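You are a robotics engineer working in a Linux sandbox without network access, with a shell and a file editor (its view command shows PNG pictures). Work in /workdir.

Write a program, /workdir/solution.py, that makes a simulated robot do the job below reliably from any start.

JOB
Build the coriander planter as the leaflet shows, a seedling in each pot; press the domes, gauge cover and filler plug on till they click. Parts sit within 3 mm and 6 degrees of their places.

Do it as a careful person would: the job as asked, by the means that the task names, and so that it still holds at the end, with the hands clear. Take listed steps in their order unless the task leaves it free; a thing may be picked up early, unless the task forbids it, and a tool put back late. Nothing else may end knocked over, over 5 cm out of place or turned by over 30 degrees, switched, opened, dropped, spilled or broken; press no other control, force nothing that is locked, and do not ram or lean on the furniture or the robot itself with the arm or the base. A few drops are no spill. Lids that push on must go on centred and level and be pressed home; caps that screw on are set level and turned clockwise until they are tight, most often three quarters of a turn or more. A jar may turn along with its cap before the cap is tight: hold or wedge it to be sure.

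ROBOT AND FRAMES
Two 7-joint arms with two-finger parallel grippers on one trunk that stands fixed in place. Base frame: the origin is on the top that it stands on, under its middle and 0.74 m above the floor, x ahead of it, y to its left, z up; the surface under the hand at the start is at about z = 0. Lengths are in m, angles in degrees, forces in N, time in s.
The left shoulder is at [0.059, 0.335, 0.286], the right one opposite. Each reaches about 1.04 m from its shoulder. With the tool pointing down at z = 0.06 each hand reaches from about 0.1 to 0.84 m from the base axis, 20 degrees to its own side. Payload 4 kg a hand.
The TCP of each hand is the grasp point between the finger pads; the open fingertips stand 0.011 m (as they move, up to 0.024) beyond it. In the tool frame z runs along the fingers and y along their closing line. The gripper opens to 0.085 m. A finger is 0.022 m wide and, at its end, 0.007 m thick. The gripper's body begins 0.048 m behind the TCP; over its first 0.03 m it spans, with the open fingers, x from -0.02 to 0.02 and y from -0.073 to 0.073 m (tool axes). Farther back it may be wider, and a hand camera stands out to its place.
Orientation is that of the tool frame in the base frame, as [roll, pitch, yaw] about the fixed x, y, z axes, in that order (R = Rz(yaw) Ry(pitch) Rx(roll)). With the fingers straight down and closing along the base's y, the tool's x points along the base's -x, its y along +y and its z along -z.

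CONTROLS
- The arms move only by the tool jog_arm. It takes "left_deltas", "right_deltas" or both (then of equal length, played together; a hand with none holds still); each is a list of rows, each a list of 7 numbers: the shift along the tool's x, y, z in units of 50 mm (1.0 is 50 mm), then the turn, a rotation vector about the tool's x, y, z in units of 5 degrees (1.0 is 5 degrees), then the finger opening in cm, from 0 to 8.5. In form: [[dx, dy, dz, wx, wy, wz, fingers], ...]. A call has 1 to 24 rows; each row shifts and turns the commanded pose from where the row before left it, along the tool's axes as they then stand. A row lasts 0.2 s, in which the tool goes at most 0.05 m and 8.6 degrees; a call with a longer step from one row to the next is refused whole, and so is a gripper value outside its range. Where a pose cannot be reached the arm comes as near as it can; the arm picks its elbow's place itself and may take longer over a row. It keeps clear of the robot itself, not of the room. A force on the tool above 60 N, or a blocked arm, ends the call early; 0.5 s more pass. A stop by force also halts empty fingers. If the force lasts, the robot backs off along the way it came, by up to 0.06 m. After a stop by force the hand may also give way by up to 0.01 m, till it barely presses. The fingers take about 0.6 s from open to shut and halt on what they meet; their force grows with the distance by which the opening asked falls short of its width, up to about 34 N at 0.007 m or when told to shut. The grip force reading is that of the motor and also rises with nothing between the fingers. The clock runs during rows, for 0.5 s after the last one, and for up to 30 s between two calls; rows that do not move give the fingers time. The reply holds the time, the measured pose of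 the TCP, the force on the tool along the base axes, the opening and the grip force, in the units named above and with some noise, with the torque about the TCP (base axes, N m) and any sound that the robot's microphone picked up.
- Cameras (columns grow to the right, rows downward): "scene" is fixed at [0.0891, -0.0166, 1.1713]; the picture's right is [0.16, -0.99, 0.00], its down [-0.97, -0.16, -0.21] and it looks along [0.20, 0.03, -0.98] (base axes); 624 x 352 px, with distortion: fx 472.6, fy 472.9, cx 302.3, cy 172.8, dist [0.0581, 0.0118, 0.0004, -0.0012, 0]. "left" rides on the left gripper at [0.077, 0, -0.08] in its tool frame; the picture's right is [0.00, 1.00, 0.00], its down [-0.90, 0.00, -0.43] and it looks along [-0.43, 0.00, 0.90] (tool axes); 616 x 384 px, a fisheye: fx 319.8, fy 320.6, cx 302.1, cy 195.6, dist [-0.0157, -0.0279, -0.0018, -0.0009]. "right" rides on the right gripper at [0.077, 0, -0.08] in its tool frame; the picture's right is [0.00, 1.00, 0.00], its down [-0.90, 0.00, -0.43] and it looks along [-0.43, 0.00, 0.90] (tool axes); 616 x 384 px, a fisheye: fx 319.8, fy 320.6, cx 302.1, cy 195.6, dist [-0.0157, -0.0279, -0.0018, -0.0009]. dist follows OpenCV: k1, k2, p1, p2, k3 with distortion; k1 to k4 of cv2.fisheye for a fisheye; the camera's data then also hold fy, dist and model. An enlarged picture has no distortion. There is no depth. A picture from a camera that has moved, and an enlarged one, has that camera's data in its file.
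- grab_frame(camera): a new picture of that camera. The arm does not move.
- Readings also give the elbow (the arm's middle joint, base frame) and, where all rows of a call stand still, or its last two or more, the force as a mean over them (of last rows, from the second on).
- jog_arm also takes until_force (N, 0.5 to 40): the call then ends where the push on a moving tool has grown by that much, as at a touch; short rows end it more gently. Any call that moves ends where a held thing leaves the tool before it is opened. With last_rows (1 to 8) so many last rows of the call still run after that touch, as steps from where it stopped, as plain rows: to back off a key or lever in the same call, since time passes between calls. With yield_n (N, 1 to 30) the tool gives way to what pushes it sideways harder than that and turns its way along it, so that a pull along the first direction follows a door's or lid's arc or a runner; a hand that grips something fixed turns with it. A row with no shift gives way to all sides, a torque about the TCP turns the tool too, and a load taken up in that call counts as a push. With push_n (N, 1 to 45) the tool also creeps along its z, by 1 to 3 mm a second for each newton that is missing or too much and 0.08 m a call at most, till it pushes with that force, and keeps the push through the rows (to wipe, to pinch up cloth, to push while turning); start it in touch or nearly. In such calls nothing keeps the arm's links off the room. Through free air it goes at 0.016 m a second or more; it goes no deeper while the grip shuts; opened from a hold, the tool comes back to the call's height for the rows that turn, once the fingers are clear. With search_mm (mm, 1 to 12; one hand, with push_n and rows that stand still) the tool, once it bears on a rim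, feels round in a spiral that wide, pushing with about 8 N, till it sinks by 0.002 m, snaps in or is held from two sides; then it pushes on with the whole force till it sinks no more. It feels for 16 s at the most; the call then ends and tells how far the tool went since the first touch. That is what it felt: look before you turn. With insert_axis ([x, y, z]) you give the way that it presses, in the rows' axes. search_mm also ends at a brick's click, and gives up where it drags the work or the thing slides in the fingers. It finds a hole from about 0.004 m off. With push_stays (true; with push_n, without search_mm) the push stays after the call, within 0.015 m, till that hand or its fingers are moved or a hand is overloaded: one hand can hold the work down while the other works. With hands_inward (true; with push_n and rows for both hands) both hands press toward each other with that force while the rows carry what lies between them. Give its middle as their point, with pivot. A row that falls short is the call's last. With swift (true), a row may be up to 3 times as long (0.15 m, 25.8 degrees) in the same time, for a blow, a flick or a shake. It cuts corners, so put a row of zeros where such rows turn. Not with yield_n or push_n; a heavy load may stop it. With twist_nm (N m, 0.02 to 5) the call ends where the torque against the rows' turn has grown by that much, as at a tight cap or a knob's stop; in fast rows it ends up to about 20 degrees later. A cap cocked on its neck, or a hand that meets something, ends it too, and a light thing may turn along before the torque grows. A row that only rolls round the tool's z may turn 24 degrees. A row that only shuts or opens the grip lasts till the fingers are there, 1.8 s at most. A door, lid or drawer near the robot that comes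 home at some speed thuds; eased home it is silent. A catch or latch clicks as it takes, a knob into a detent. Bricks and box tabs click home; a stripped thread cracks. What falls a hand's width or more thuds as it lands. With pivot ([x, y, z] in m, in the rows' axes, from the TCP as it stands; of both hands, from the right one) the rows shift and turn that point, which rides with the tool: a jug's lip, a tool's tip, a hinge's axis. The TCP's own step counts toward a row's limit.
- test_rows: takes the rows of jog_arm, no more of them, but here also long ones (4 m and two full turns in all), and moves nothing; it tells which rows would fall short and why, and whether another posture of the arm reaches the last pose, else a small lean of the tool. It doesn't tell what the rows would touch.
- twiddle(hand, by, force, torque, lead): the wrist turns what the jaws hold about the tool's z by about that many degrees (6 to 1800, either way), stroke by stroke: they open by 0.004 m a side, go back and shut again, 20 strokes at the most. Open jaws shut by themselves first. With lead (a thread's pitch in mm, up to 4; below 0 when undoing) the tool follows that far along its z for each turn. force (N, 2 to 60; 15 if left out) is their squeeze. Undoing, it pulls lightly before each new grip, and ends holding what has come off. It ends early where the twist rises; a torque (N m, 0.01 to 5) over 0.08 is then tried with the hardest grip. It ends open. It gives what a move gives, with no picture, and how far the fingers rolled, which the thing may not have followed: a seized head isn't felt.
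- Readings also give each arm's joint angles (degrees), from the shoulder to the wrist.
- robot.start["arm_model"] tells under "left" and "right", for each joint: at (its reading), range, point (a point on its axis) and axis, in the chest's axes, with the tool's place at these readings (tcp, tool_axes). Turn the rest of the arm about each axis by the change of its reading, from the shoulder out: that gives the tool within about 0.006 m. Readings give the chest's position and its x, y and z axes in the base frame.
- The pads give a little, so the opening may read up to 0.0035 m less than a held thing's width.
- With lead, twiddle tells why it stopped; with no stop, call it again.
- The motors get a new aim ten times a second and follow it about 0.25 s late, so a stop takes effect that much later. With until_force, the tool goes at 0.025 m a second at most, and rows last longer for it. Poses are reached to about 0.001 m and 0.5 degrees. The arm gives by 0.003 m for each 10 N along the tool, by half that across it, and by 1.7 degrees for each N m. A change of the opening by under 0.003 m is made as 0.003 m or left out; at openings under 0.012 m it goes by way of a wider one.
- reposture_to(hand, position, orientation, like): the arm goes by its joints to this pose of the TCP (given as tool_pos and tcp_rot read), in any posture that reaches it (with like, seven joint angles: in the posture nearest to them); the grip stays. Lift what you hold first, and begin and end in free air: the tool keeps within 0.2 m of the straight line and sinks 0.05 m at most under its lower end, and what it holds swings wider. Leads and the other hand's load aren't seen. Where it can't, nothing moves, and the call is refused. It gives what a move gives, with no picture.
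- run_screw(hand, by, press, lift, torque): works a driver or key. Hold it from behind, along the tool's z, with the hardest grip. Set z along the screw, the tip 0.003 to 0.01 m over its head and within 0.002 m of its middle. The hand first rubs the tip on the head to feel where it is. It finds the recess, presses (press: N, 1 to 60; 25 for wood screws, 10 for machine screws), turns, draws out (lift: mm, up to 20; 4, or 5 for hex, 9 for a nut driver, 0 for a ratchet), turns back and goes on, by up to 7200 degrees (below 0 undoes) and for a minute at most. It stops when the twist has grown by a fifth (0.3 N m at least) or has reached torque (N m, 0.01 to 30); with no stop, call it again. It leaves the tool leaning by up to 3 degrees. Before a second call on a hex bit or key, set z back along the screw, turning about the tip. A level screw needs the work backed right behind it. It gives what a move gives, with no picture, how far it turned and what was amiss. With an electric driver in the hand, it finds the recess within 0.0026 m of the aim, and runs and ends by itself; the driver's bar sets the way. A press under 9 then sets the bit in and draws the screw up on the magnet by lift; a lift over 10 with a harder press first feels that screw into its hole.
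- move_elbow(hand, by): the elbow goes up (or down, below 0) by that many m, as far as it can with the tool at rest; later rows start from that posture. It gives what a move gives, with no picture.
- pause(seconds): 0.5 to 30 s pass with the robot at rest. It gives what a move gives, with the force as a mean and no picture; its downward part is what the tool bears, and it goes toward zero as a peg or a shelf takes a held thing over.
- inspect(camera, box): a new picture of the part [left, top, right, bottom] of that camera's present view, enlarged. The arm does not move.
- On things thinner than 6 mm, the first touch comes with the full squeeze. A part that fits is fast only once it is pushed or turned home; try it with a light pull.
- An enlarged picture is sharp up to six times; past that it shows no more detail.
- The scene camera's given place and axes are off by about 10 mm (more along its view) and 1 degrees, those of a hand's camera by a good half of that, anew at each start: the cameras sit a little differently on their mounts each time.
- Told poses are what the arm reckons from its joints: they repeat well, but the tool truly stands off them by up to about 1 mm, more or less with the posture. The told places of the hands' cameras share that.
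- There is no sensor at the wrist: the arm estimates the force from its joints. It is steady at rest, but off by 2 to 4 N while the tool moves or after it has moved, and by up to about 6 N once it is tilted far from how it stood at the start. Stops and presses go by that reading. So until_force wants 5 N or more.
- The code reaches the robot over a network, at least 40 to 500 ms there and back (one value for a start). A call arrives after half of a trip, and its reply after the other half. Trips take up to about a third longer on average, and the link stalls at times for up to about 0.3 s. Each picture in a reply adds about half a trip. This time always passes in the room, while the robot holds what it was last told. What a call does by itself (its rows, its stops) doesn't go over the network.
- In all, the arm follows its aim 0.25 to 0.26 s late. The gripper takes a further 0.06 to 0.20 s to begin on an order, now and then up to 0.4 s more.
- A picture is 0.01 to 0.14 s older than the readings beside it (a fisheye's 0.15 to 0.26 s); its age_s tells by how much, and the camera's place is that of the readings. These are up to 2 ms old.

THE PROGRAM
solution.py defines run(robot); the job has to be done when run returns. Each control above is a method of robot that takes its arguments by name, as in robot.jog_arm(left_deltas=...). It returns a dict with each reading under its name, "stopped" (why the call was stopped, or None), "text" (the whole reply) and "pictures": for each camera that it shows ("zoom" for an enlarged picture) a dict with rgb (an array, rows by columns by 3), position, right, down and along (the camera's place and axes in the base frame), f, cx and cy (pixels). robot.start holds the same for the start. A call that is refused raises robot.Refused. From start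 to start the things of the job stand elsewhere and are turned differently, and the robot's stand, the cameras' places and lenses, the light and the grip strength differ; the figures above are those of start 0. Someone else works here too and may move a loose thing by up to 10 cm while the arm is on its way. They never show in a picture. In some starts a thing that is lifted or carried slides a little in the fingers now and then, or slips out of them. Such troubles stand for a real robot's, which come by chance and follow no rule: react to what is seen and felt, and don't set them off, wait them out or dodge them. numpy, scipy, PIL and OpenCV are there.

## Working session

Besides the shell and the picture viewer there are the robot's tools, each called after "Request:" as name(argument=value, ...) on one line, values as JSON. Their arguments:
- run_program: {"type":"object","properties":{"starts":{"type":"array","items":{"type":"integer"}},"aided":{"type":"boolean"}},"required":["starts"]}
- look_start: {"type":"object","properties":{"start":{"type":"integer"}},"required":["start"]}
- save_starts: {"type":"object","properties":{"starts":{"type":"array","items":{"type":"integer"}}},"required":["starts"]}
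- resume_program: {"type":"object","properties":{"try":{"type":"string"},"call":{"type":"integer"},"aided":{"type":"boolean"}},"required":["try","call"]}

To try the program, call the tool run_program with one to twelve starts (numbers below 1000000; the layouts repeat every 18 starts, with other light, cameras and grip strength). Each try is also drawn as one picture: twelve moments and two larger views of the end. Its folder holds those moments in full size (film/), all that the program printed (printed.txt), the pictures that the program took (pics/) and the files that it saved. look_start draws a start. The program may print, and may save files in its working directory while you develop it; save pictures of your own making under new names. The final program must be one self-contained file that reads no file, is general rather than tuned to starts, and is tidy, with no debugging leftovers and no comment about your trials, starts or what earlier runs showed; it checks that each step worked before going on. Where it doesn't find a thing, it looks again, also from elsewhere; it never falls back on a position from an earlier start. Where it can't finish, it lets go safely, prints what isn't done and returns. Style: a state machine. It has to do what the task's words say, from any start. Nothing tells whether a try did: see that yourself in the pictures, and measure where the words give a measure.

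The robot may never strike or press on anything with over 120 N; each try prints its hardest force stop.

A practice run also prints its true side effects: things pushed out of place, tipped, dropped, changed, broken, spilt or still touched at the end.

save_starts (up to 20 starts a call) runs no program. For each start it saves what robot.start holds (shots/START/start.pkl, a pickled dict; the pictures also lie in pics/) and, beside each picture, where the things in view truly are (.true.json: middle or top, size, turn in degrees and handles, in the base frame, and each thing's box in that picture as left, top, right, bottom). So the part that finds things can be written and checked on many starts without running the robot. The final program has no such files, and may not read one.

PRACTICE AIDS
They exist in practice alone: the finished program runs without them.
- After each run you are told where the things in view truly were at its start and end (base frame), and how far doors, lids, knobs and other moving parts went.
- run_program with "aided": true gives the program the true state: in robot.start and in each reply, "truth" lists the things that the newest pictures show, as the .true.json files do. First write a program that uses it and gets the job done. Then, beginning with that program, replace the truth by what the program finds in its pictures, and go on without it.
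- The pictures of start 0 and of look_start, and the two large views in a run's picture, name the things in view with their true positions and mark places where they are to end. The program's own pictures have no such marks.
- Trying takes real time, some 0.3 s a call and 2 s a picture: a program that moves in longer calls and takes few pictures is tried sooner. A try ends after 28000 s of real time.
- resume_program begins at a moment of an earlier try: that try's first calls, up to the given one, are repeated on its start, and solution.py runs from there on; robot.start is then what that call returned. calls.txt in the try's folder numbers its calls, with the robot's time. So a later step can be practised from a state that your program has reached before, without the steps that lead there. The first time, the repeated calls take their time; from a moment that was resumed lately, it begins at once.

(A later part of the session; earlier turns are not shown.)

```bash
cd /workdir && cat tmp/p1.txt | tail -50; ps aux | grep plan_test | head; wc -l src/*.py; ls runs | tail -10
```

```text
insert: the pot does not land
insert: the pot does not land
insert: the pot does not land
insert: the pot does not land
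insert: the pot does not land
insert: the pot does not land
insert: the pot does not land
insert: the pot does not land
Not fitted: pot, pot, pot, pot, seedling, seedling, seedling, seedling, dome, dome, dome, dome
layout 5: robot 843s calls 361 rep 4 cpu 71s setbacks 8 | wiL0.0 wiL0.0 wiL0.3 wiR~5.2 wiR0.0 deR0.0 flR~4.0 flR0.0 fiL0.3 gaR~4.7 gaR0.0 poL0.0 poL0.0 poL0.0 poL0.0 poL0.0 poL0.0 poL0.0 poL0.0
agent     6331  0.0  0.0   7696  3176 ?        S    06:01   0:00 timeout 500 python3 plan_test.py 5 8 12 2
agent     6383  0.0  0.0   4320  2668 ?        S    06:03   0:00 grep plan_test
  112 src/a_geom.py
   92 src/b_kin.py
  118 src/c_shapes.py
  218 src/d_kinds.py
  276 src/e_vision.py
  158 src/e_x_find.py
  394 src/f_arm.py
  145 src/g_grasp.py
  415 src/h_job.py
 1928 total
015_start21
016_start21
017_start22
018_start22
019_start36
019_start37
019_start39
019_start40
019_start42
019_start43
```

```bash
cd /workdir && cat src/a_geom.py src/b_kin.py src/c_shapes.py
```

```text
"""Builds the coriander planter of the leaflet with two arms and their hand cameras."""
from contextlib import suppress
from dataclasses import dataclass, replace
from enum import Enum
from functools import lru_cache

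import cv2
import numpy as np
from scipy.spatial.transform import Rotation

HANDS = ("left", "right")
EX, EY, UP = np.eye(3)
MM = 0.001


class Setback(Exception):
    """A step did not go as planned."""


# ---------------------------------------------------------------- geometry

def unit(v):
    v = np.asarray(v, float)
    return v / np.maximum(np.linalg.norm(v, axis=-1, keepdims=True), 1e-12)


def turn(axis, degrees):
    """Rotation matrices about one axis, for one angle or an array of them."""
    x, y, z = axis
    k = np.array([[0, -z, y], [z, 0, -x], [-y, x, 0]])
    a = np.radians(degrees)[..., None, None]
    return np.eye(3) + np.sin(a) * k + (1 - np.cos(a)) * (k @ k)


def from_rotvec(w):
    return Rotation.from_rotvec(w).as_matrix()


def to_rotvec(R):
    return Rotation.from_matrix(R).as_rotvec()


def angle_between(a, b):
    return float(np.degrees(np.arccos(np.clip(unit(a) @ unit(b), -1, 1))))


def heading(degrees):
    a = np.radians(degrees)
    return np.stack([np.cos(a), np.sin(a), 0 * a], -1)


def heading_of(v):
    return float(np.degrees(np.arctan2(v[1], v[0])))


def righting(a, b):
    """The least rotation that takes one direction to another."""
    return from_rotvec(unit(np.cross(a, b)) * np.radians(angle_between(a, b)))


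def frame_about(axis):
    """A rotation whose third column is the axis."""
    x = unit(np.cross(EY if abs(axis[1]) < 0.9 else EX, axis))
    return np.stack([x, np.cross(axis, x), axis], 1)


def tool_down(yaw):
    """Fingers straight down; the camera, which rides on the tool's +x, looks toward the heading."""
    return turn(UP, yaw) @ np.diag([-1.0, 1.0, -1.0])


@dataclass
class Pose:
    p: np.ndarray
    R: np.ndarray

    def __matmul__(self, other):
        R = self.R @ other.R
        return Pose(self.p + self.R @ other.p, 1.5 * R - 0.5 * R @ R.T @ R)  # squared up, lest rounding errors grow

    def inverse(self):
        return Pose(-self.R.T @ self.p, self.R.T)

    def apply(self, points):
        return np.asarray(points, float) @ self.R.T + self.p

    def local(self, points):
        return (np.asarray(points, float) - self.p) @ self.R

    def shifted(self, by):
        return Pose(self.p + by, self.R)

    def nudged(self, step):
        """Moved by a shift and a rotation vector, both in its own axes."""
        return self @ Pose(np.asarray(step[:3], float), from_rotvec(step[3:6]))

    @property
    def axis(self):
        return self.R[:, 2]


def apart(a, b):
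    """The distance and the angle in degrees between two poses."""
    return np.linalg.norm(a.p - b.p), np.degrees(np.arccos(np.clip(((a.R * b.R).sum() - 1) / 2, -1, 1)))


def between(a, b, step, degrees):
    """Poses from a (left out) to b on a straight line, no farther apart than step and degrees."""
    w = to_rotvec(a.R.T @ b.R)
    n = int(max(1, np.ceil(np.linalg.norm(b.p - a.p) / step), np.ceil(np.degrees(np.linalg.norm(w)) / degrees)))
    return [Pose(a.p + (b.p - a.p) * i / n, a.R @ from_rotvec(w * i / n)) for i in range(1, n + 1)]


# ---------------------------------------------------------------- kinematics

def zyz(R):
    """Both sets of z-y-z angles of a stack of rotations, in degrees: shape (..., 2, 3)."""
    a = np.degrees(np.arctan2(R[..., 1, 2], R[..., 0, 2]))
    b = np.degrees(np.arccos(np.clip(R[..., 2, 2], -1, 1)))
    c = np.degrees(np.arctan2(R[..., 2, 1], -R[..., 2, 0]))
    return np.stack([np.stack([a, b, c], -1), np.stack([a + 180, -b, c + 180], -1)], -2)


class Chain:
    """One arm's joints, from the model that the robot tells."""

    def __init__(self, start, hand):
        model = start["arm_model"][hand]
        chest = Pose(np.array(start["chest position"]), np.array(start["chest axes"]).T)
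        self.limits = np.array(model["range"])
        self.axes = unit(np.array(model["axis"]) @ chest.R.T)
        self.points = chest.apply(model["point"])
        self.tool = chest @ Pose(np.array(model["tcp"]), Rotation.from_matrix(np.array(model["tool_axes"]).T).as_matrix())
        p, R, axes, points = self.forward(-np.array(model["at"]))
        self.tool, self.axes, self.points = Pose(p, R), axes, points
        self.signs = np.sign(axes[:, 1] + axes[:, 2])
        self.shoulder = np.array([*points[0, :2], points[1, 2]])
        self.upper, self.fore, self.hand = np.diff([points[1, 2], points[3, 2], points[5, 2], p[2]])

    def forward(self, q):
        """TCP, tool axes, joint axes and joint points for one posture or a stack of them."""
        q = np.asarray(q, float)
        R = np.broadcast_to(np.eye(3), q.shape[:-1] + (3, 3))
        t = np.zeros(q.shape[:-1] + (3,))
        axes, points = [], []
        for i, (axis, point) in enumerate(zip(self.axes, self.points)):
            axes.append(R @ axis)
            points.append(R @ point + t)
            R = R @ turn(axis, q[..., i])
            t = points[-1] - R @ point
        return R @ self.tool.p + t, R @ self.tool.R, np.stack(axes, -2), np.stack(points, -2)

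    def pose(self, q):
        return Pose(*self.forward(q)[:2])

    def margin(self, q):
        """Degrees left to the nearest joint limit or to a straight elbow; the elbow's bend is foreseen well and may come closer."""
        left = np.minimum(q - self.limits[:, 0], self.limits[:, 1] - q) * (1, 1, 1, 3, 1, 1, 1)
        return np.minimum(left.min(-1), q[..., 3] - 10)

    def settle(self, q, p, R, rounds=3):
        """The nearest postures that reach the poses, as the arm itself would take them, and how far they miss."""
        q = np.array(q, float)
        for _ in range(rounds):
            at, axes_at, axes, points = self.forward(q)
            D = R @ np.swapaxes(axes_at, -1, -2)
            w = 0.5 * np.stack([D[..., 2, 1] - D[..., 1, 2], D[..., 0, 2] - D[..., 2, 0], D[..., 1, 0] - D[..., 0, 1]], -1)
            miss = np.concatenate([p - at, w], -1)
            J = np.concatenate([np.cross(axes, at[..., None, :] - points), axes], -1)
            step = J @ np.linalg.solve(np.swapaxes(J, -1, -2) @ J + 1e-5 * np.eye(6), miss[..., None])
            q += np.clip(np.degrees(step[..., 0]), -25, 25)
        return q, np.linalg.norm(miss * [1, 1, 1, 0.2, 0.2, 0.2], axis=-1)

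    def follow(self, q, poses):
        """Postures along a line of poses from one posture or a stack, and whether each follows it smoothly."""
        q = np.array(q, float)
        path, good = [], np.ones(q.shape[:-1], bool)
        for pose in poses:
            new, miss = self.settle(q, pose.p, pose.R)
            good &= (miss < 0.001) & (np.abs(new - q).max(-1) < 22)
            path.append(new)
            q = new
        return np.stack(path, -2), good

    def postures(self, p, R, swivels=np.arange(-90, 91, 15.0)):
        """Rough postures for a stack of poses, shape (poses, choices, 7); NaN where out of reach."""
        line = p - self.hand * R[..., 2] - self.shoulder
        d = np.linalg.norm(line, axis=-1)[:, None, None]
        n = unit(line)[:, None]
        along = (self.upper ** 2 - self.fore ** 2 + d ** 2) / (2 * d)
        off = np.sqrt(np.maximum(self.upper ** 2 - along ** 2, 1e-9))
        up = unit(UP - n * n[..., 2:] + 1e-6)
        s = np.radians(swivels)[:, None]
        upper = unit(along * n + off * (np.cos(s) * up + np.sin(s) * np.cross(n, up)))
        fore = unit(line[:, None] - self.upper * upper)
        hinge = unit(np.cross(upper, fore))
        q = np.zeros((len(p), len(swivels), 2, 2, 7))
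        q[..., :3] = zyz(np.stack([np.cross(hinge, upper), hinge, upper], -1))[:, :, :, None]
        q[..., 3] = np.degrees(np.arccos(np.clip((upper * fore).sum(-1), -1, 1)))[:, :, None, None]
        q[..., 4:] = zyz(np.stack([np.cross(hinge, fore), hinge, fore], -2) @ (R @ self.tool.R.T)[:, None])[:, :, None]
        q = (q * self.signs + 180) % 360 - 180
        q[np.abs(along[:, 0, 0]) >= self.upper] = np.nan
        return q.reshape(len(p), -1, 7)



# ---------------------------------------------------------------- solids

@dataclass
class Solid:
    """A box (radius 0) or a cylinder about its z (no half sizes in x and y)."""
    pose: Pose
    half: np.ndarray
    radius: float = 0.0

    def moved(self, pose):
        return Solid(pose @ self.pose, self.half, self.radius)

    def grown(self, by):
        return Solid(self.pose, self.half + by * (UP if self.radius else np.ones(3)), self.radius and self.radius + by)

    def distance(self, points):
        q = np.abs(self.pose.local(points)) - self.half
        across = np.hypot(*np.maximum(q[:, :2], 0).T) + np.minimum(q[:, :2].max(1), 0) - self.radius
        return np.hypot(np.maximum(across, 0), np.maximum(q[:, 2], 0)) + np.minimum(np.maximum(across, q[:, 2]), 0)

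    def hides(self, points, eye):
        """Which of the points it hides from the eye."""
        a = self.pose.local(points)
        d = self.pose.local(eye) - a + 1e-12
        bound = np.sign(d) * (self.half + self.radius * (EX + EY))
        enter, leave = ((-bound - a) / d).max(1), ((bound - a) / d).min(1)
        if self.radius:
            dd, ad, aa = ((u[:, :2] * v[:, :2]).sum(1) for u, v in ((d, d), (a, d), (a, a)))
            root = np.sqrt(np.maximum(ad ** 2 - dd * (aa - self.radius ** 2), 0))
            enter, leave = np.maximum(enter, (-ad - root) / dd), np.minimum(leave, (-ad + root) / dd)
        return np.minimum(leave, 1) > np.maximum(enter, 0)


def box(x, y, z):
    """A box from its three spans in mm."""
    spans = np.array([x, y, z]) * MM
    return Solid(Pose(spans.mean(1), np.eye(3)), np.abs(np.diff(spans)[:, 0]) / 2)


def rod(a, b, radius):
    a, b = np.asarray(a, float), np.asarray(b, float)
    return Solid(Pose((a + b) / 2, frame_about(unit(b - a))), UP * np.linalg.norm(b - a) / 2, radius)


def peg(x, y, z, radius):
    """An upright cylinder, in mm."""
    return rod(np.array([x, y, z[0]]) * MM, np.array([x, y, z[1]]) * MM, radius * MM)


def clearance(solids, balls, limit=0.05):
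    """Least room between the solids and each stack of balls (x, y, z, radius), up to the limit."""
    flat = balls.reshape(-1, 4)
    centres, radii = np.ascontiguousarray(flat[:, :3]), flat[:, 3]
    squares, room = (centres ** 2).sum(1), np.full(len(flat), limit)
    for solid in solids:
        p, reach = solid.pose.p, np.linalg.norm(solid.half) + solid.radius + limit
        near = np.flatnonzero(squares - 2 * (centres @ p) + p @ p < (reach + radii) ** 2)
        if len(near):
            room[near] = np.minimum(room[near], solid.distance(centres[near]) - radii[near])
    return room.reshape(balls.shape[:-1]).min(-1)


def hidden(solids, points, eye):
    return np.any([np.zeros(len(points), bool)] + [solid.hides(points, eye) for solid in solids], 0)


def carried(balls, p, R):
    """Balls given in a frame, for one pose of that frame or a stack."""
    centres = balls[:, :3] @ np.swapaxes(R, -1, -2) + p[..., None, :]
    return np.concatenate([centres, np.broadcast_to(balls[:, 3:], centres.shape[:-1] + (1,))], -1)


def filled(solid, most=0.02):
    """Balls that fill a solid; flat ones are filled with balls no farther apart than the given spacing."""
    size = solid.half + solid.radius * (EX + EY)
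    r = size.min()
    if solid.radius > r:
        centres = [(solid.radius - r) * heading(a) for a in range(0, 360, 30)]
    else:
        counts = np.ceil(2 * (size - r) / max(1.5 * r, most)).astype(int) + 1
        centres = np.stack(np.meshgrid(*[np.linspace(r - s, s - r, n) for s, n in zip(size, counts)]), -1).reshape(-1, 3)
    return np.c_[solid.pose.apply(centres), np.full(len(centres), r)]


# ---------------------------------------------------------------- the hand

def fingertip(gap):
    """How far the fingertips stand beyond the TCP."""
    return np.sqrt(0.0575 ** 2 - (gap / 2 - 0.0055) ** 2) - 0.033


def finger_solids(gap):
    g, tip = gap / MM / 2, fingertip(gap) / MM
    low = (58 + g / 7, -61 - g * g / 75)
    links = [((g + 3.75, tip - 3.75), (g + 3.75, tip - 34), 3.75, 11), ((g + 8, tip - 13), (g + 8, tip - 40), 6, 11),
             ((g + 7, tip - 44), (g + 25.5, tip - 48.5), 6.5, 14), ((g + 25.5, tip - 48.5), low, 6.5, 14),
             ((13, -75), (g + 7, tip - 44), 6.5, 19.5), (low, (31, -81), 7, 14)]
    solids = []
    for side in (1, -1):
        for a, b, thick, wide in links:
            a, b = (np.array([0, side * y, z]) * MM for y, z in (a, b))
            along = unit(b - a)
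            half = np.array([wide * MM, thick * MM, np.linalg.norm(b - a) / 2 + thick * MM])
            solids.append(Solid(Pose((a + b) / 2, np.stack([EX, np.cross(along, EX), along], 1)), half))
    return solids + [box((-20, 20), (-24, 24), (-78, -48))]


PALM = np.array([(0, -20, -88, 24), (0, 20, -88, 24), (-16, 0, -88, 22), (16, 0, -88, 22), (0, 0, -118, 42), (0, 0, -150, 42),
                 (0, 0, -185, 42), (-38, 0, -94, 22), (-38, 0, -110, 22), (81, 0, -98, 24), (55, 0, -115, 20),
                 (56, -24, -151, 27), (56, 0, -151, 27), (56, 24, -151, 27)]) * MM


@lru_cache(maxsize=None)
def hand_balls(gap):
    corners = [(x, side * (gap / 2 + y), fingertip(gap), 0) for x in (-0.011, 0.011) for y in (0, 0.0075) for side in (1, -1)]
    return np.vstack([filled(solid, 0.008 if solid.half[1] < 0.005 else 0.016) for solid in finger_solids(gap)] + [corners, PALM])
```

```bash
cd /workdir && cat src/d_kinds.py src/f_arm.py
```

```text
# ---------------------------------------------------------------- the things of the job

def circle(x, y, z, radius, count=72):
    """Points of a level circle, from mm."""
    return (np.array([x, y, z]) + radius * heading(np.arange(count) * 360 / count)) * MM


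def corners(solid):
    return solid.pose.apply(np.stack(np.meshgrid(*[(-h, h) for h in solid.half]), -1).reshape(-1, 3))


@dataclass
class Piece:
    """A convex piece whose outline shows in pictures; or an opening, of which one side or both show."""
    points: np.ndarray
    colour: str = ""
    opening: bool = False
    side: int = 0


@dataclass(eq=False)
class Kind:
    """A shape in its own frame: the origin is the middle of its foot and z is its axis."""
    name: str
    pieces: list
    solids: list
    opaque: list
    skin: np.ndarray = None

    def __post_init__(self):
        self.round = self.skin is not None
        self.height = max(piece.points[:, 2].max() for piece in self.pieces)
        self.balls = np.vstack([filled(solid) for solid in self.solids])

    def squeezed(self, ratio):
        """The shape as it looks in a grip that narrows it along its y."""
        pieces = [replace(piece, points=piece.points * (1, ratio, 1)) for piece in self.pieces]
        return replace(self, pieces=pieces, opaque=[replace(solid, radius=solid.radius * ratio) for solid in self.opaque])


def lathed(name, profiles, openings=(), clear=(), extra=()):
    """A round part, from the (height, radius) profile in mm of each of its coloured pieces."""
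    pieces = [Piece(np.vstack([circle(0, 0, h, r) for h, r in profile]), colour) for colour, profile in profiles]
    pieces += [Piece(circle(0, 0, h, r), opening=True) for h, r in openings]
    solids = [peg(0, 0, (profile[0][0], profile[-1][0]), max(r for _, r in profile)) for _, profile in profiles]
    opaque = [peg(0, 0, (h0 + 0.3, h1 - 0.3), min(r0, r1) - 0.3) for i, (_, profile) in enumerate(profiles) if i not in clear
              for (h0, r0), (h1, r1) in zip(profile, profile[1:])]
    skin = [circle(0, 0, h, r, 24) for _, profile in profiles for a, b in zip(profile, profile[1:])
            for h, r in np.linspace(a, b, int(b[0] - a[0]) // 6 + 2)]
    return Kind(name, pieces, solids + list(extra), opaque + [solid.grown(-0.004) for solid in extra], np.vstack(skin))


WICK = lathed("wick", [("orange", [(0, 5), (1, 6), (35, 6), (36, 5)])])
FLOAT = lathed("float", [("white", [(0, 6), (2, 7.5), (75, 7.5)]), ("red", [(75, 7.5), (107, 7.5), (110, 5.5)])])
PLUG = lathed("filler plug", [("green", [(0, 9), (1, 9.7), (10, 9.7)]), ("green", [(10, 14.7), (21.4, 14.7), (24.3, 12.8)])])
COVER = lathed("gauge cover", [("milky", [(0, 15), (46, 14.6)]), ("blue", [(46, 14.5), (49, 14.5), (52, 12.4)])], clear=[0])
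POT = lathed("pot", [("black", [(0, 17.9), (36, 21.8)]), ("black", [(36, 28), (39.2, 28)]),
                     ("black", [(39.2, 23.35), (49.5, 23.35), (51, 22.3)])], openings=[(51, 20.3)])
SEEDLING = lathed("seedling", [("brown", [(0, 12), (3, 13.5), (45, 17.7), (56.5, 17.3)])], openings=[(56.5, 17.3)],
                  extra=[peg(0, 0, (66, 95), 19)])
DOME = lathed("dome", [("milky", [(0, 28.2), (4, 28.2)]), ("milky", [(4, 26.8), (65, 25.9), (72, 24.7), (75.2, 16.5)])], clear=[0, 1])

# The angle of a lying part's axis from the vertical, and the height of its middle.
LYING = {WICK: (90, 6 * MM), FLOAT: (90, 7.5 * MM), PLUG: (90, 14.5 * MM), COVER: (90, 14.3 * MM),
         POT: (77, 23 * MM), SEEDLING: (84, 15.7 * MM), DOME: (90.5, 26 * MM)}
FLAT_TOPPED = (POT, DOME, COVER, PLUG)
GRIPPED = {POT: POT.squeezed(0.93), SEEDLING: SEEDLING.squeezed(0.95),
           DOME: replace(DOME, pieces=DOME.pieces + [Piece(circle(0, 0, 4, 24.6), opening=True)]).squeezed(0.95)}
STATIONS = (-126, -60, 6, 72)
GAUGE, FILLER = (136, 24), (136, -24)


def make_deck():
    plate, handle, collar = box((-170, 170), (-55, 55), (8, 12)), box((-40, 40), (40, 50), (12, 32)), peg(*GAUGE, (12, 22), 11.5)
    pieces = [Piece(corners(box((-170, 170), (-55, 55), (10.4, 12))), "white"), Piece(corners(handle.grown(-0.0006)), "white")]
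    for x, y, r in [(u, 0, 22.65) for u in STATIONS] + [(*FILLER, 10.2)]:
        pieces += [Piece(circle(x, y, z, r), "white", True, side) for z, side in ((12, 1), (10.4, -1))]
    pieces.append(Piece(circle(*GAUGE, 21.8, 8.75), opening=True))
    return Kind("deck", pieces, [plate, handle, collar, box((-164, 164), (-49, 49), (0, 8))], [handle.grown(-0.001)])


def make_tank():
    def rim(x, y, z):
        return np.vstack([circle(i * (x - 6), j * (y - 6), z, 6, 24) for i in (1, -1) for j in (1, -1)])

    walls = [box((-170, 170), (50 * s, 55 * s), (0, 70)) for s in (1, -1)] + [box((165 * s, 170 * s), (-55, 55), (0, 70)) for s in (1, -1)]
    pieces = [Piece(np.vstack([rim(169.3, 54.3, 0), rim(169.7, 54.7, 66.7)]), "teal")]
    pieces += [Piece(circle(u, 0, 17, r), "white", opening) for u in STATIONS for r, opening in ((7.4, True), (10, False))]
    solids = walls + [box((-165, 165), (-50, 50), (0, 6))] + [peg(u, 0, (6, 17), 10) for u in STATIONS]
    return Kind("tank", pieces, solids, [wall.grown(-0.0015).moved(Pose(-0.0035 * UP, np.eye(3))) for wall in walls])


DECK, TANK = make_deck(), make_tank()
SLAB = box((-170, 170), (-420, 420), (0, 12))
BOARD = Kind("board", [Piece(corners(SLAB), "grey")], [SLAB], [])


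@dataclass(eq=False)
class Thing:
    """A kind at a pose, how well the pictures bore it out, and whether it hangs part way in a seat."""
    kind: Kind
    pose: Pose
    belief: float = 0.0
    perched: bool = False

    @property
    def middle(self):
        return self.pose.apply(UP * self.kind.height / 2)

    def solids(self):
        return [solid.moved(self.pose) for solid in self.kind.solids]

    def points(self):
        return self.pose.apply(np.vstack([piece.points[::3] for piece in self.kind.pieces]))


# ---------------------------------------------------------------- the leaflet

@dataclass(eq=False)
class Seat:
    """A part's place on its host, and heights above that place (mm).

    free: the part can move sideways; entry: the fit begins; jam: a part that stops higher is caught on something;
    aim: it is lowered to here, so that it lands if this is below zero and is dropped the rest of the way if not."""
    kind: Kind
    host: "Seat" = None
    place: tuple = (0, 0, 0)
    free: float = 0
    entry: float = 0
    jam: float = 4
    aim: float = -5
    clicks: bool = False
    part: Thing = None

    def pose(self, above=0):
        return self.host.part.pose @ Pose((np.array(self.place) + above * UP) * MM, np.eye(3))


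def leaflet_seats():
    """The seats in the order of the leaflet's steps."""
    tank = Seat(TANK)
    wicks = [Seat(WICK, tank, (u, 0, 6), 11, 11) for u in STATIONS]
    deck = Seat(DECK, tank, (0, 0, 62), 8, 8, 2.2)
    fittings = [Seat(FLOAT, deck, (*GAUGE, -56), 78, 78), Seat(PLUG, deck, (*FILLER, 2), 10, 10, 8.5, clicks=True),
                Seat(COVER, deck, (*GAUGE, 12), 42, 10, 6, clicks=True)]
    pots = [Seat(POT, deck, (u, 0, -24), 36, 36) for u in STATIONS]
    seedlings = [Seat(SEEDLING, pot, (0, 0, 4), 47, 47, 8, 3.5) for pot in pots]
    domes = [Seat(DOME, pot, (0, 0, 39.2), 60, 12, 4.5, clicks=True) for pot in pots]
    return [tank, *wicks, deck, *fittings, *pots, *seedlings, *domes]


# ---------------------------------------------------------------- the workplace

TABLE = box((-2000, 2000), (-2000, 2000), (-100, 0))
POST = [peg(0, 0, (0, 80), 46), box((-117, 68), (-32, 32), (70, 112)), rod((-0.015, 0, 0.11), (-0.165, 0.01, 0.72), 0.025)]
UNSEEN = [box((0, 2000), (-2000, 2000), (0, 130)), box((620, 2000), (-2000, 2000), (0, 280)),
          box((680, 2000), (-2000, 2000), (0, 2000)), box((-2000, 2000), (-2000, -585), (0, 2000))]

# These stand in the board's frame.
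WALLS = [box((370, 2000), (-2000, 2000), (0, 2000)), box((-2000, 2000), (-2000, -600), (0, 2000))]
LEAFLET = [box((0, 25), (-220, 220), (0, 315)).moved(Pose(0.188 * EX, turn(EY, 29.5))), box((185, 372), (-220, 220), (0, 3))]
HOLDERS = [peg(x, -325, (12, 24), 10.5) for x in (-125, -44, 38, 119)] + [peg(-90, -385, (12, 32), 12.5)]
TABLE_TOP = (-0.4, -0.59), (0.36, 0.58)


class Scene:
    """What is known to be on the table."""

    def __init__(self):
        self.board, self.seats, self.loose, self.mirages = None, leaflet_seats(), [], []

    def fitted(self):
        return [seat.part for seat in self.seats if seat.part]

    def carrier(self):
        """The part of the planter that takes the next ones: the tank, and later the deck."""
        return [part for part in self.fitted() if not part.kind.round][-1]

    def wanted(self, kind):
        return sum(seat.kind is kind and seat.part is None for seat in self.seats)

    def move_planter(self, by):
        for part in self.fitted():
            part.pose = by @ part.pose

    def table_top(self):
        return [self.board.pose.apply((*corner, 0))[:2] for corner in TABLE_TOP]

    def is_over_planter(self, point):
        return (np.abs(self.carrier().pose.local(point)[:2]) < (0.17, 0.055)).all()

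    def on_board(self, solids):
        return [solid.moved(self.board.pose) for solid in solids]

    def floor(self):
        return [TABLE] + self.on_board([SLAB]) if self.board else []

    def standing(self, without=(), holders=True):
        """The solids of all that stands on the table."""
        if self.board is None:
            return UNSEEN + POST
        things = [thing for thing in self.fitted() + self.loose if thing not in without]
        return POST + self.on_board(WALLS + LEAFLET + HOLDERS * holders) + [solid for thing in things for solid in thing.solids()]

    def solids(self, without=()):
        return self.floor() + self.standing(without)

    def ground(self, points):
        """The height of what a part would rest on at each of the points."""
        z = np.zeros(points.shape[:-1])
        for thing in [self.board] + self.fitted() + self.loose:
            if not thing.kind.round:
                local = thing.pose.local(points)
                inside = (np.abs(local[..., :2]) < thing.kind.pieces[0].points.max(0)[:2]).all(-1)
                z[inside] = thing.pose.p[2] + (0.006 if thing.kind is TANK else 0.012)
        return z


# ---------------------------------------------------------------- moving an arm

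OPEN = 0.085
JOINT_MARGIN = 10
TRANSIT_ROOM = 0.025
GIVE = 0.0003
PAD = 0.011
LINK = 0.055
# How a part may have moved in the fingers, by itself or when pushed: across and along them (mm), and round their closing line (degrees).
SLIDES = [(x, z, 0) for x in (0, 2.5, -2.5) for z in (0, 4, 7, 10, 14)] + [(x, 6, pitch) for x in (0, 5, -5) for pitch in (0, 10, -10)]
SHOVES = [(0, -z, pitch) for z in range(0, 26, 4) for pitch in (0, 6, -6, 12, -12)]


def swing(a, b, way=0):
    """Poses on a straight line from a to b that turn about the vertical the short way, or else the long way."""
    D = b.R @ a.R.T
    twist = np.degrees(np.arctan2(D[1, 0] - D[0, 1], D[0, 0] + D[1, 1]))
    twist -= 360 * np.sign(twist) * way
    w = to_rotvec(a.R.T @ turn(UP, -twist) @ b.R)
    n = int(max(1, np.ceil(np.linalg.norm(b.p - a.p) / 0.045), np.ceil(np.hypot(twist, np.degrees(np.linalg.norm(w))) / 7.5)))
    return [Pose(a.p + (b.p - a.p) * t, turn(UP, twist * t) @ a.R @ from_rotvec(w * t)) for t in np.arange(1, n + 1) / n]


def raised(pose, height):
    return pose.shifted(UP * max(0.0, height - pose.p[2]))


def backed_off(tool, by):
    return tool.shifted(-by * tool.axis)


def stacked(poses):
    return np.array([pose.p for pose in poses]), np.array([pose.R for pose in poses])


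@dataclass
class Route:
    """A way through free air: tool poses to jog along, then postures to go through, then poses again."""
    leave: list
    postures: list
    arrive: list


class Arm:
    def __init__(self, robot, hand, scene):
        self.robot, self.hand, self.scene = robot, hand, scene
        self.chain = Chain(robot.start, hand)
        self.side = np.sign(self.chain.shoulder[1])
        self.other = None
        self.load = self.hold = None
        self.opening, self.clicked, self.shunned = OPEN, False, []
        self.read(robot.start)
        self.lens = robot.start["pictures"][hand]
        self.mount = self.pose.inverse() @ camera_pose(self.lens)
        self.correction = np.zeros(6)
        foot = self.chain.shoulder * (1, 1, 0)
        self.column = [rod(foot, foot + 0.22 * UP, 0.047), rod(foot + 0.2 * UP, foot + 0.34 * UP, 0.066)]
        self.guard = [solid.grown(by) for solid, by in zip(self.column, (0.0125, 0.005))]

    def read(self, reply):
        self.reply = reply
        self.q = np.array(reply[self.hand + "_joint angles"])
        self.pose = Pose(np.array(reply[self.hand + "_tool_pos"]),
                         Rotation.from_euler("xyz", reply[self.hand + "_tcp_rot"], degrees=True).as_matrix())
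        self.gap = reply[self.hand + "_finger_gap"]
        self.force = np.array(reply[self.hand + "_contact_force"])
        self.clicked |= any(word in str(reply.get("heard")) for word in ("snap", "click"))

    # What the arm takes up.

    def link_balls(self, q):
        points = self.chain.forward(q)[3]
        t = np.linspace(0, 1, 8)[:, None]
        line = [points[..., i, None, :] * (1 - t) + points[..., j, None, :] * t for i, j in ((1, 3), (3, 5), (5, 6))]
        centres = np.concatenate([line[0][..., 2:, :], line[1], line[2][..., 1:5, :]], -2)
        return np.concatenate([centres, np.full(centres.shape[:-1] + (1,), LINK)], -1)

    def tool_balls(self, opening=None):
        balls = hand_balls(self.gap if opening is None or self.load else opening)
        return np.vstack([balls, carried(self.load.kind.balls, self.load.pose.p, self.load.pose.R)]) if self.load else balls

    def links(self):
        points = self.chain.forward(self.q)[3]
        return self.column + [rod(points[i], points[j], LINK).grown(0.002) for i, j in ((1, 3), (3, 5), (5, 6))]

    def body(self):
        return self.links() + [solid.moved(self.pose) for solid in (peg(0, 0, (-150, 25), 75), peg(60, 0, (-180, -70), 50))]

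    def obstacles(self):
        return self.scene.solids() + self.other.body() + self.other.guard

    def room(self, q, balls, solids):
        """Least room round the hand and the links, in each of the postures."""
        p, R = self.chain.forward(q)[:2]
        return np.minimum(clearance(solids + self.guard, carried(balls, p, R)), clearance(solids, self.link_balls(q)))

    # Planning.

    def effort(self, p, R):
        """How awkward each of the poses is to take from the present posture; infinite where out of reach."""
        q = self.chain.postures(p, R, np.arange(-60, 61, 20.0))
        margin, travel = self.chain.margin(q), np.abs(q - self.q)
        elbow = self.chain.forward(np.nan_to_num(q))[3][..., 3, 2]
        cost = (travel.max(-1) + travel.sum(-1) / 4) / 200 + np.maximum(30 - margin, 0) / 15 + np.maximum(0.55 - elbow, 0) * 5
        cost += np.maximum(20 - np.abs(q[..., 5]), 0) / 20
< truncated lines 326-331 >
... (len(points), 3, 3))
        return np.all([self.chain.margin(self.chain.postures(points + UP * up, R, np.zeros(1))).max(-1) > JOINT_MARGIN + 1
                       for up in (0, 0.03, 0.1)], 0)

    def traces(self, q, poses):
        """The postures along the poses, or None where the arm would come near a limit or drop its elbow."""
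        path, good = self.chain.follow(q, poses)
        least = min(JOINT_MARGIN, self.chain.margin(q) - 0.5)
        fine = good and self.chain.margin(path).min() > least and self.chain.margin(path[-1]) > JOINT_MARGIN
        return path if fine else None

    def can_go_on(self, q, stops, solids):
        """Whether the arm can follow straight lines through the stops with its links clear."""
        poses = [pose for a, b in zip(stops, stops[1:]) for pose in between(a, b, 0.03, 6)]
        path = self.traces(q, poses or stops)
        return path is not None and clearance(solids, self.link_balls(path)).min() > 0.01

    def elbow_droop(self, q):
        """How far the elbow is swivelled from its highest place, in degrees."""
        shoulder, elbow, wrist = self.chain.forward(q)[3][[1, 3, 5]]
        line = unit(wrist - shoulder)
        return angle_between(np.cross(line, elbow - shoulder), np.cross(line, UP))

    def route(self, stops, opening=None, by_joints=False):
        """A clear way to the first of the stops, from where the others can be reached; None if there is none."""
        solids, balls, goal = self.obstacles(), self.tool_balls(opening), stops[0]
        end = clearance(solids + self.guard, carried(balls, goal.p, goal.R))
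        needed = min(TRANSIT_ROOM, end - 0.002, self.room(self.q, balls, solids) - 0.002)
        find = self.joint_route if by_joints else self.jog_route
        return find(stops, solids, lambda path: self.room(path, balls, solids).min() > needed)

    def jog_route(self, stops, solids, is_clear):
        goal = stops[0]
        for height, detour in ((0, False), (0.16, False), (0.23, False), (0.32, False), (0.32, True)):
            a, b = raised(self.pose, height), raised(goal, height)
            for way in (0, 1):
                across = swing(a, b, way)
                if detour:
                    half = across[len(across) // 2]
                    via = Pose(np.array([0.38, np.clip(half.p[1], -0.3, 0.3), height]), half.R)
                    across = swing(a, via) + swing(via, b)
                poses = (swing(self.pose, a) if a.p[2] > self.pose.p[2] else []) + across + (swing(b, goal) if b.p[2] > goal.p[2] else [])
                path = self.traces(self.q, poses)
                if path is not None and self.elbow_droop(path[-1]) < 40 and is_clear(path) and self.can_go_on(path[-1], stops, solids):
                    return Route(poses, [], [])
        return None

    def joint_route(self, stops, solids, is_clear):
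        goal = stops[0]
        for lift, height in ((0.25, 0.25), (0.36, 0.36), (0.16, 0.16), (0, 0.25), (0.25, 0)):
            leave, top = swing(self.pose, raised(self.pose, lift)), raised(goal, height)
            out, smooth = self.chain.follow(self.q, leave)
            if not smooth or self.chain.margin(out).min() < min(JOINT_MARGIN / 2, self.chain.margin(self.q) - 0.5):
                continue
            q = self.chain.postures(top.p[None], top.R[None])[0]
            q, miss = self.chain.settle(q[self.chain.margin(q) > JOINT_MARGIN], top.p, top.R, 6)
            q = q[miss < 0.001]
            cost = np.abs(q - out[-1]).max(-1) / 4 + [self.elbow_droop(one) for one in q] - np.minimum(self.chain.margin(q), 30)
            for end in q[np.argsort(cost)[:6]]:
                arrive = swing(top, goal)
                down = self.traces(end, arrive)
                line = np.linspace(out[-1], end, int(np.abs(end - out[-1]).max() / 5) + 2)
                if down is not None and is_clear(np.vstack([out, line, down])) and self.can_go_on(down[-1], stops, solids):
                    return Route(leave, self.legs(line), arrive)
        return None

    def legs(self, line):
        """The fewest postures that cut a line of postures into legs on which the tool keeps near a straight line."""
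        p = self.chain.forward(line)[0]
        for count in range(1, 6):
            cuts = np.linspace(0, len(line) - 1, count + 1).astype(int)
            if all(p[i:j + 1, 2].min() > min(p[i, 2], p[j, 2]) - 0.02
                   and np.linalg.norm(p[i:j + 1] - np.linspace(p[i], p[j], j + 1 - i), axis=1).max() < 0.15 for i, j in zip(cuts, cuts[1:])):
                break
        return list(line[cuts[1:]])

    def misgivings(self, tool):
        """A cost for going again where the arm has already failed."""
        return sum(2 for other in self.shunned if np.abs(tool.p - other.p).max() < 0.03 and apart(tool, other)[1] < 28)

    def costs(self, options, opening, solids):
        """What each of the (cost, stops, tag) options costs in all; infinite where it is out of reach or among the solids."""
        stops = list(zip(*[stops for _, stops, _ in options]))
        costs = np.array([cost + self.misgivings(stops[0]) for cost, stops, _ in options], float)
        costs[clearance(solids + self.guard, carried(self.tool_balls(opening), *stacked(stops[0]))) < 0.003] = np.inf
        for poses in stops:
            costs[clearance(solids, carried(np.array([[0, 0, -self.chain.hand, LINK]]), *stacked(poses))) < 0.011] = np.inf
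        return costs + np.max([self.effort(*stacked(poses)) for poses in stops], 0)

    def first_reachable(self, options, opening=None, tries=10):
        """The cheapest option to which there is a route, as (route, stops, tag); or None."""
        if not options:
            return None
        costs = self.costs(options, opening, self.obstacles())
        order = [i for i in np.argsort(costs) if np.isfinite(costs[i])]
        order = order[:tries // 2] + order[tries // 2::max(1, len(order) // tries)][:tries]
        for _, by_joints, i in sorted((costs[i] + 1.5 * by_joints, by_joints, i) for i in order for by_joints in (False, True)):
            route = self.route(options[i][1], opening, by_joints)
            if route:
                return (route, *options[i][1:])
        return None

    # Moving.

    def rows(self, poses):
        rows, at = [], self.pose
        for pose in poses:
            step = at.inverse() @ pose
            rows.append([*map(float, step.p / 0.05), *map(float, np.degrees(to_rotvec(step.R)) / 5), round(self.opening * 100, 3)])
            at = pose
        return rows

    def play(self, rows, **options):
        """Plays the rows; True if they ran to their end."""
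        for i in range(0, len(rows), 24):
            self.read(self.robot.jog_arm(**{self.hand + "_deltas": rows[i:i + 24]}, **options))
            self.check_load()
            if self.reply["stopped"]:
                return False
        return True

    def check_load(self):
        if self.load and self.gap < 0.6 * self.hold.width:
            self.load = None
            raise Setback(f"the {self.hand} hand lost its part")

    def jog(self, poses, **options):
        return self.play(self.rows(poses), **options)

    def still(self, count, **options):
        return self.play([[0, 0, 0, 0, 0, 0, round(self.opening * 100, 3)]] * count, **options)

    def follow(self, poses):
        """Jogs along the poses, and makes up for a small miss at their end."""
        if not poses:
            return
        if self.jog(poses + poses[-1:]) and not self.is_at(poses[-1]) and np.linalg.norm(self.force) < 8:
            self.jog(between(self.pose, poses[-1], 0.01, 4))
        if self.reply["stopped"] or not self.is_at(poses[-1]):
            raise Setback(f"the {self.hand} arm stopped on its way ({self.reply['stopped'] or 'it fell short'})")

    def is_at(self, pose):
        distance, angle = apart(pose, self.pose)
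        return distance < 0.005 and angle < 2.3

    def line(self, goal, step=0.03):
        self.follow(between(self.pose, goal, step, 7))

    def feel(self, goal, step, force):
        """Moves to the goal, unless it meets something first; True if it did not."""
        return self.jog(between(self.pose, goal, step, 3), until_force=force)

    def push(self, force, count, **options):
        """Pushes along the fingers for so many rows and eases off again."""
        self.still(count, push_n=force, **options)
        for _ in range(3):
            if -self.force @ self.pose.axis > 5:
                self.jog([self.pose.shifted(GIVE * (self.force @ self.pose.axis + 2) * self.pose.axis)])

    def fingers(self, opening):
        self.opening = opening
        self.still(2)

    def would_reach(self, goal):
        """Whether the robot itself finds the straight line to the goal in reach."""
        rows = self.rows(between(self.pose, goal, 0.02, 7))
        return "fall short" not in self.robot.test_rows(**{self.hand + "_deltas": rows})["text"]

    def travel(self, route, opening=None):
        if opening is not None and not self.load:
            self.opening = opening
        self.follow(route.leave)
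        for q in route.postures:
            self.take_posture(q)
        self.follow(route.arrive)

    def take_posture(self, q, halvings=3):
        """Goes by the joints to a posture; in shorter legs where the robot will not do it in one."""
        pose = self.chain.pose(q)
        angles = Rotation.from_matrix(pose.R).as_euler("xyz", degrees=True)
        try:
            self.read(self.robot.reposture_to(hand=self.hand, position=pose.p.tolist(), orientation=angles.tolist(), like=q.tolist()))
        except self.robot.Refused:
            if not halvings:
                raise Setback(f"the {self.hand} arm refused a change of posture")
            for part_way in ((self.q + q) / 2, q):
                self.take_posture(part_way, halvings - 1)
        self.check_load()
        if np.abs(self.q - q).max() > 15:
            raise Setback(f"the {self.hand} arm took another posture than planned")

    def go_to_any(self, options, opening=None):
        """Travels to the best of the options and returns its stops and tag."""
        best = self.first_reachable(options, opening)
        if best is None:
            raise Setback(f"the {self.hand} arm finds no clear way")
        route, stops, tag = best
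        self.shunned.append(stops[0])
        self.travel(route, opening)
        self.shunned.pop()
        return stops, tag

    def parking(self):
        out = turn(UP, 25 if self.side > 0 else -10)
        spot = self.chain.shoulder * (1, 1, 0) + out @ (0.5, 0, 0.74)
        return [(0, [Pose(spot, out @ turn(EY, -60) @ tool_down(yaw))], None) for yaw in range(60, 301, 30)]

    def park(self):
        """Lifts the hand out of the other arm's way."""
        if not any(self.is_at(stops[0]) for _, stops, _ in self.parking()):
            self.go_to_any(self.parking())

    # Holding a part.

    def take(self, part, hold):
        """Notes the part as held; a round one with its y along the fingers' closing line."""
        pose = hold.tool.inverse() @ part.pose
        self.hold, self.load = hold, Thing(part.kind, Pose(pose.p, frame_about(pose.axis)) if part.kind.round else pose)

    def held(self):
        return Thing(self.load.kind, self.pose @ self.load.pose)

    def tool_for(self, goal):
        """The tool pose, nearest to the present one, that puts the held part at the goal."""
        held = self.held().pose
        return Pose(goal.p, righting(held.axis, goal.axis) @ held.R if self.load.kind.round else goal.R) @ self.load.pose.inverse()

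    def measure_load(self, view, solids=(), slips=SLIDES):
        """Finds where the part sits in the fingers."""
        kind = self.load.kind
        pads = self.pose @ Pose(UP * (fingertip(self.gap) - PAD), np.eye(3))
        guess, fits = Guess(self.held(), pads, (3, 0.7, 2, 0.7, 4, 0.7)), []
        for x, z, pitch in slips:
            slipped = Thing(GRIPPED.get(kind, kind), guess.moved([x * MM, 0, z * MM, 0, np.radians(pitch), 0]))
            fits += refine([replace(guess, thing=slipped)], [view], (2.5, 1.5, 1, 0.8), solids)
            share, amount = support(fits[-1], [view], solids)
            fits[-1].belief = share * min(1.0, amount / 0.3)
            if fits[0].belief > SURE:
                break
        fit = max(fits, key=lambda fit: fit.belief - min(0.14, np.dot(apart(fit.pose, guess.thing.pose), (25, 0.015))))
        if fit.belief > 0.3:
            self.load = Thing(kind, self.pose.inverse() @ fit.pose, fit.belief)

    def let_go(self, retreat):
        self.load = None
        self.fingers(min(OPEN, max(self.gap, self.hold.width - 0.002) + 0.011))
        self.line(backed_off(self.pose, retreat), 0.015)

    # Looking.

    def camera(self):
        return (self.pose @ self.mount).nudged(self.correction)

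    def look_at(self, target, distance, leans=(0, 15, 30), without=(), unlike=()):
        """Takes a picture from where the target lies open, leaning as little as it can, and from another side than the given views."""
        options, solids = [], self.scene.standing(without) + self.other.body() + self.column
        around = target + 0.04 * heading(np.arange(0, 360, 45)) + 0.02 * UP
        for lean, towards in [(lean, towards) for lean in leans for towards in range(0, 360, 60 if lean else 360)]:
            back = turn(UP, towards) @ turn(EY, lean) @ UP
            R, eye = frame_about(-back), target + distance * back
            cost = lean / 25 + 3 * hidden(solids, around, eye).mean()
            cost += sum(max(0, 28 - angle_between(back, view.camera.p - target)) / 5 for view in unlike)
            tools = [Pose(eye, R @ turn(UP, roll)) @ self.mount.inverse() for roll in range(0, 360, 20)]
            options += [(cost + max(0, angle_between(tool.axis, -UP) - 30) / 30, [tool], None) for tool in tools]
        self.go_to_any(options, OPEN)
        view = self.snap()
        view.blockers += self.held().solids() if self.load else []
        return view

    def snap(self, points=None):
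        """An enlarged picture round the points, or of the whole middle of the view."""
        height, width = self.lens["rgb"].shape[:2]
        centre, half = np.array([width, height]) / 2, height / 2
        if points is not None:
            q = self.camera().local(points)
            off = np.arctan2(np.hypot(q[:, 0], q[:, 1]), q[:, 2])[:, None]
            uv = unit(q[:, :2]) * off * self.lens["f"] + (self.lens["cx"], self.lens["cy"])
            half = np.clip(np.ptp(uv, axis=0).max() / 2 + 12, 52, half)
            centre = np.clip((uv.min(0) + uv.max(0)) / 2, half, (width - half, height - half))
        reply = self.robot.inspect(camera=self.hand, box=[int(v) for v in (*(centre - half), *(centre + half))])
        blockers = [solid.moved(self.pose).grown(0.002) for solid in finger_solids(self.gap)]
        return View(reply["pictures"]["zoom"], self, blockers + [solid.grown(0.008) for solid in self.links()[:3] + self.other.body()])
```

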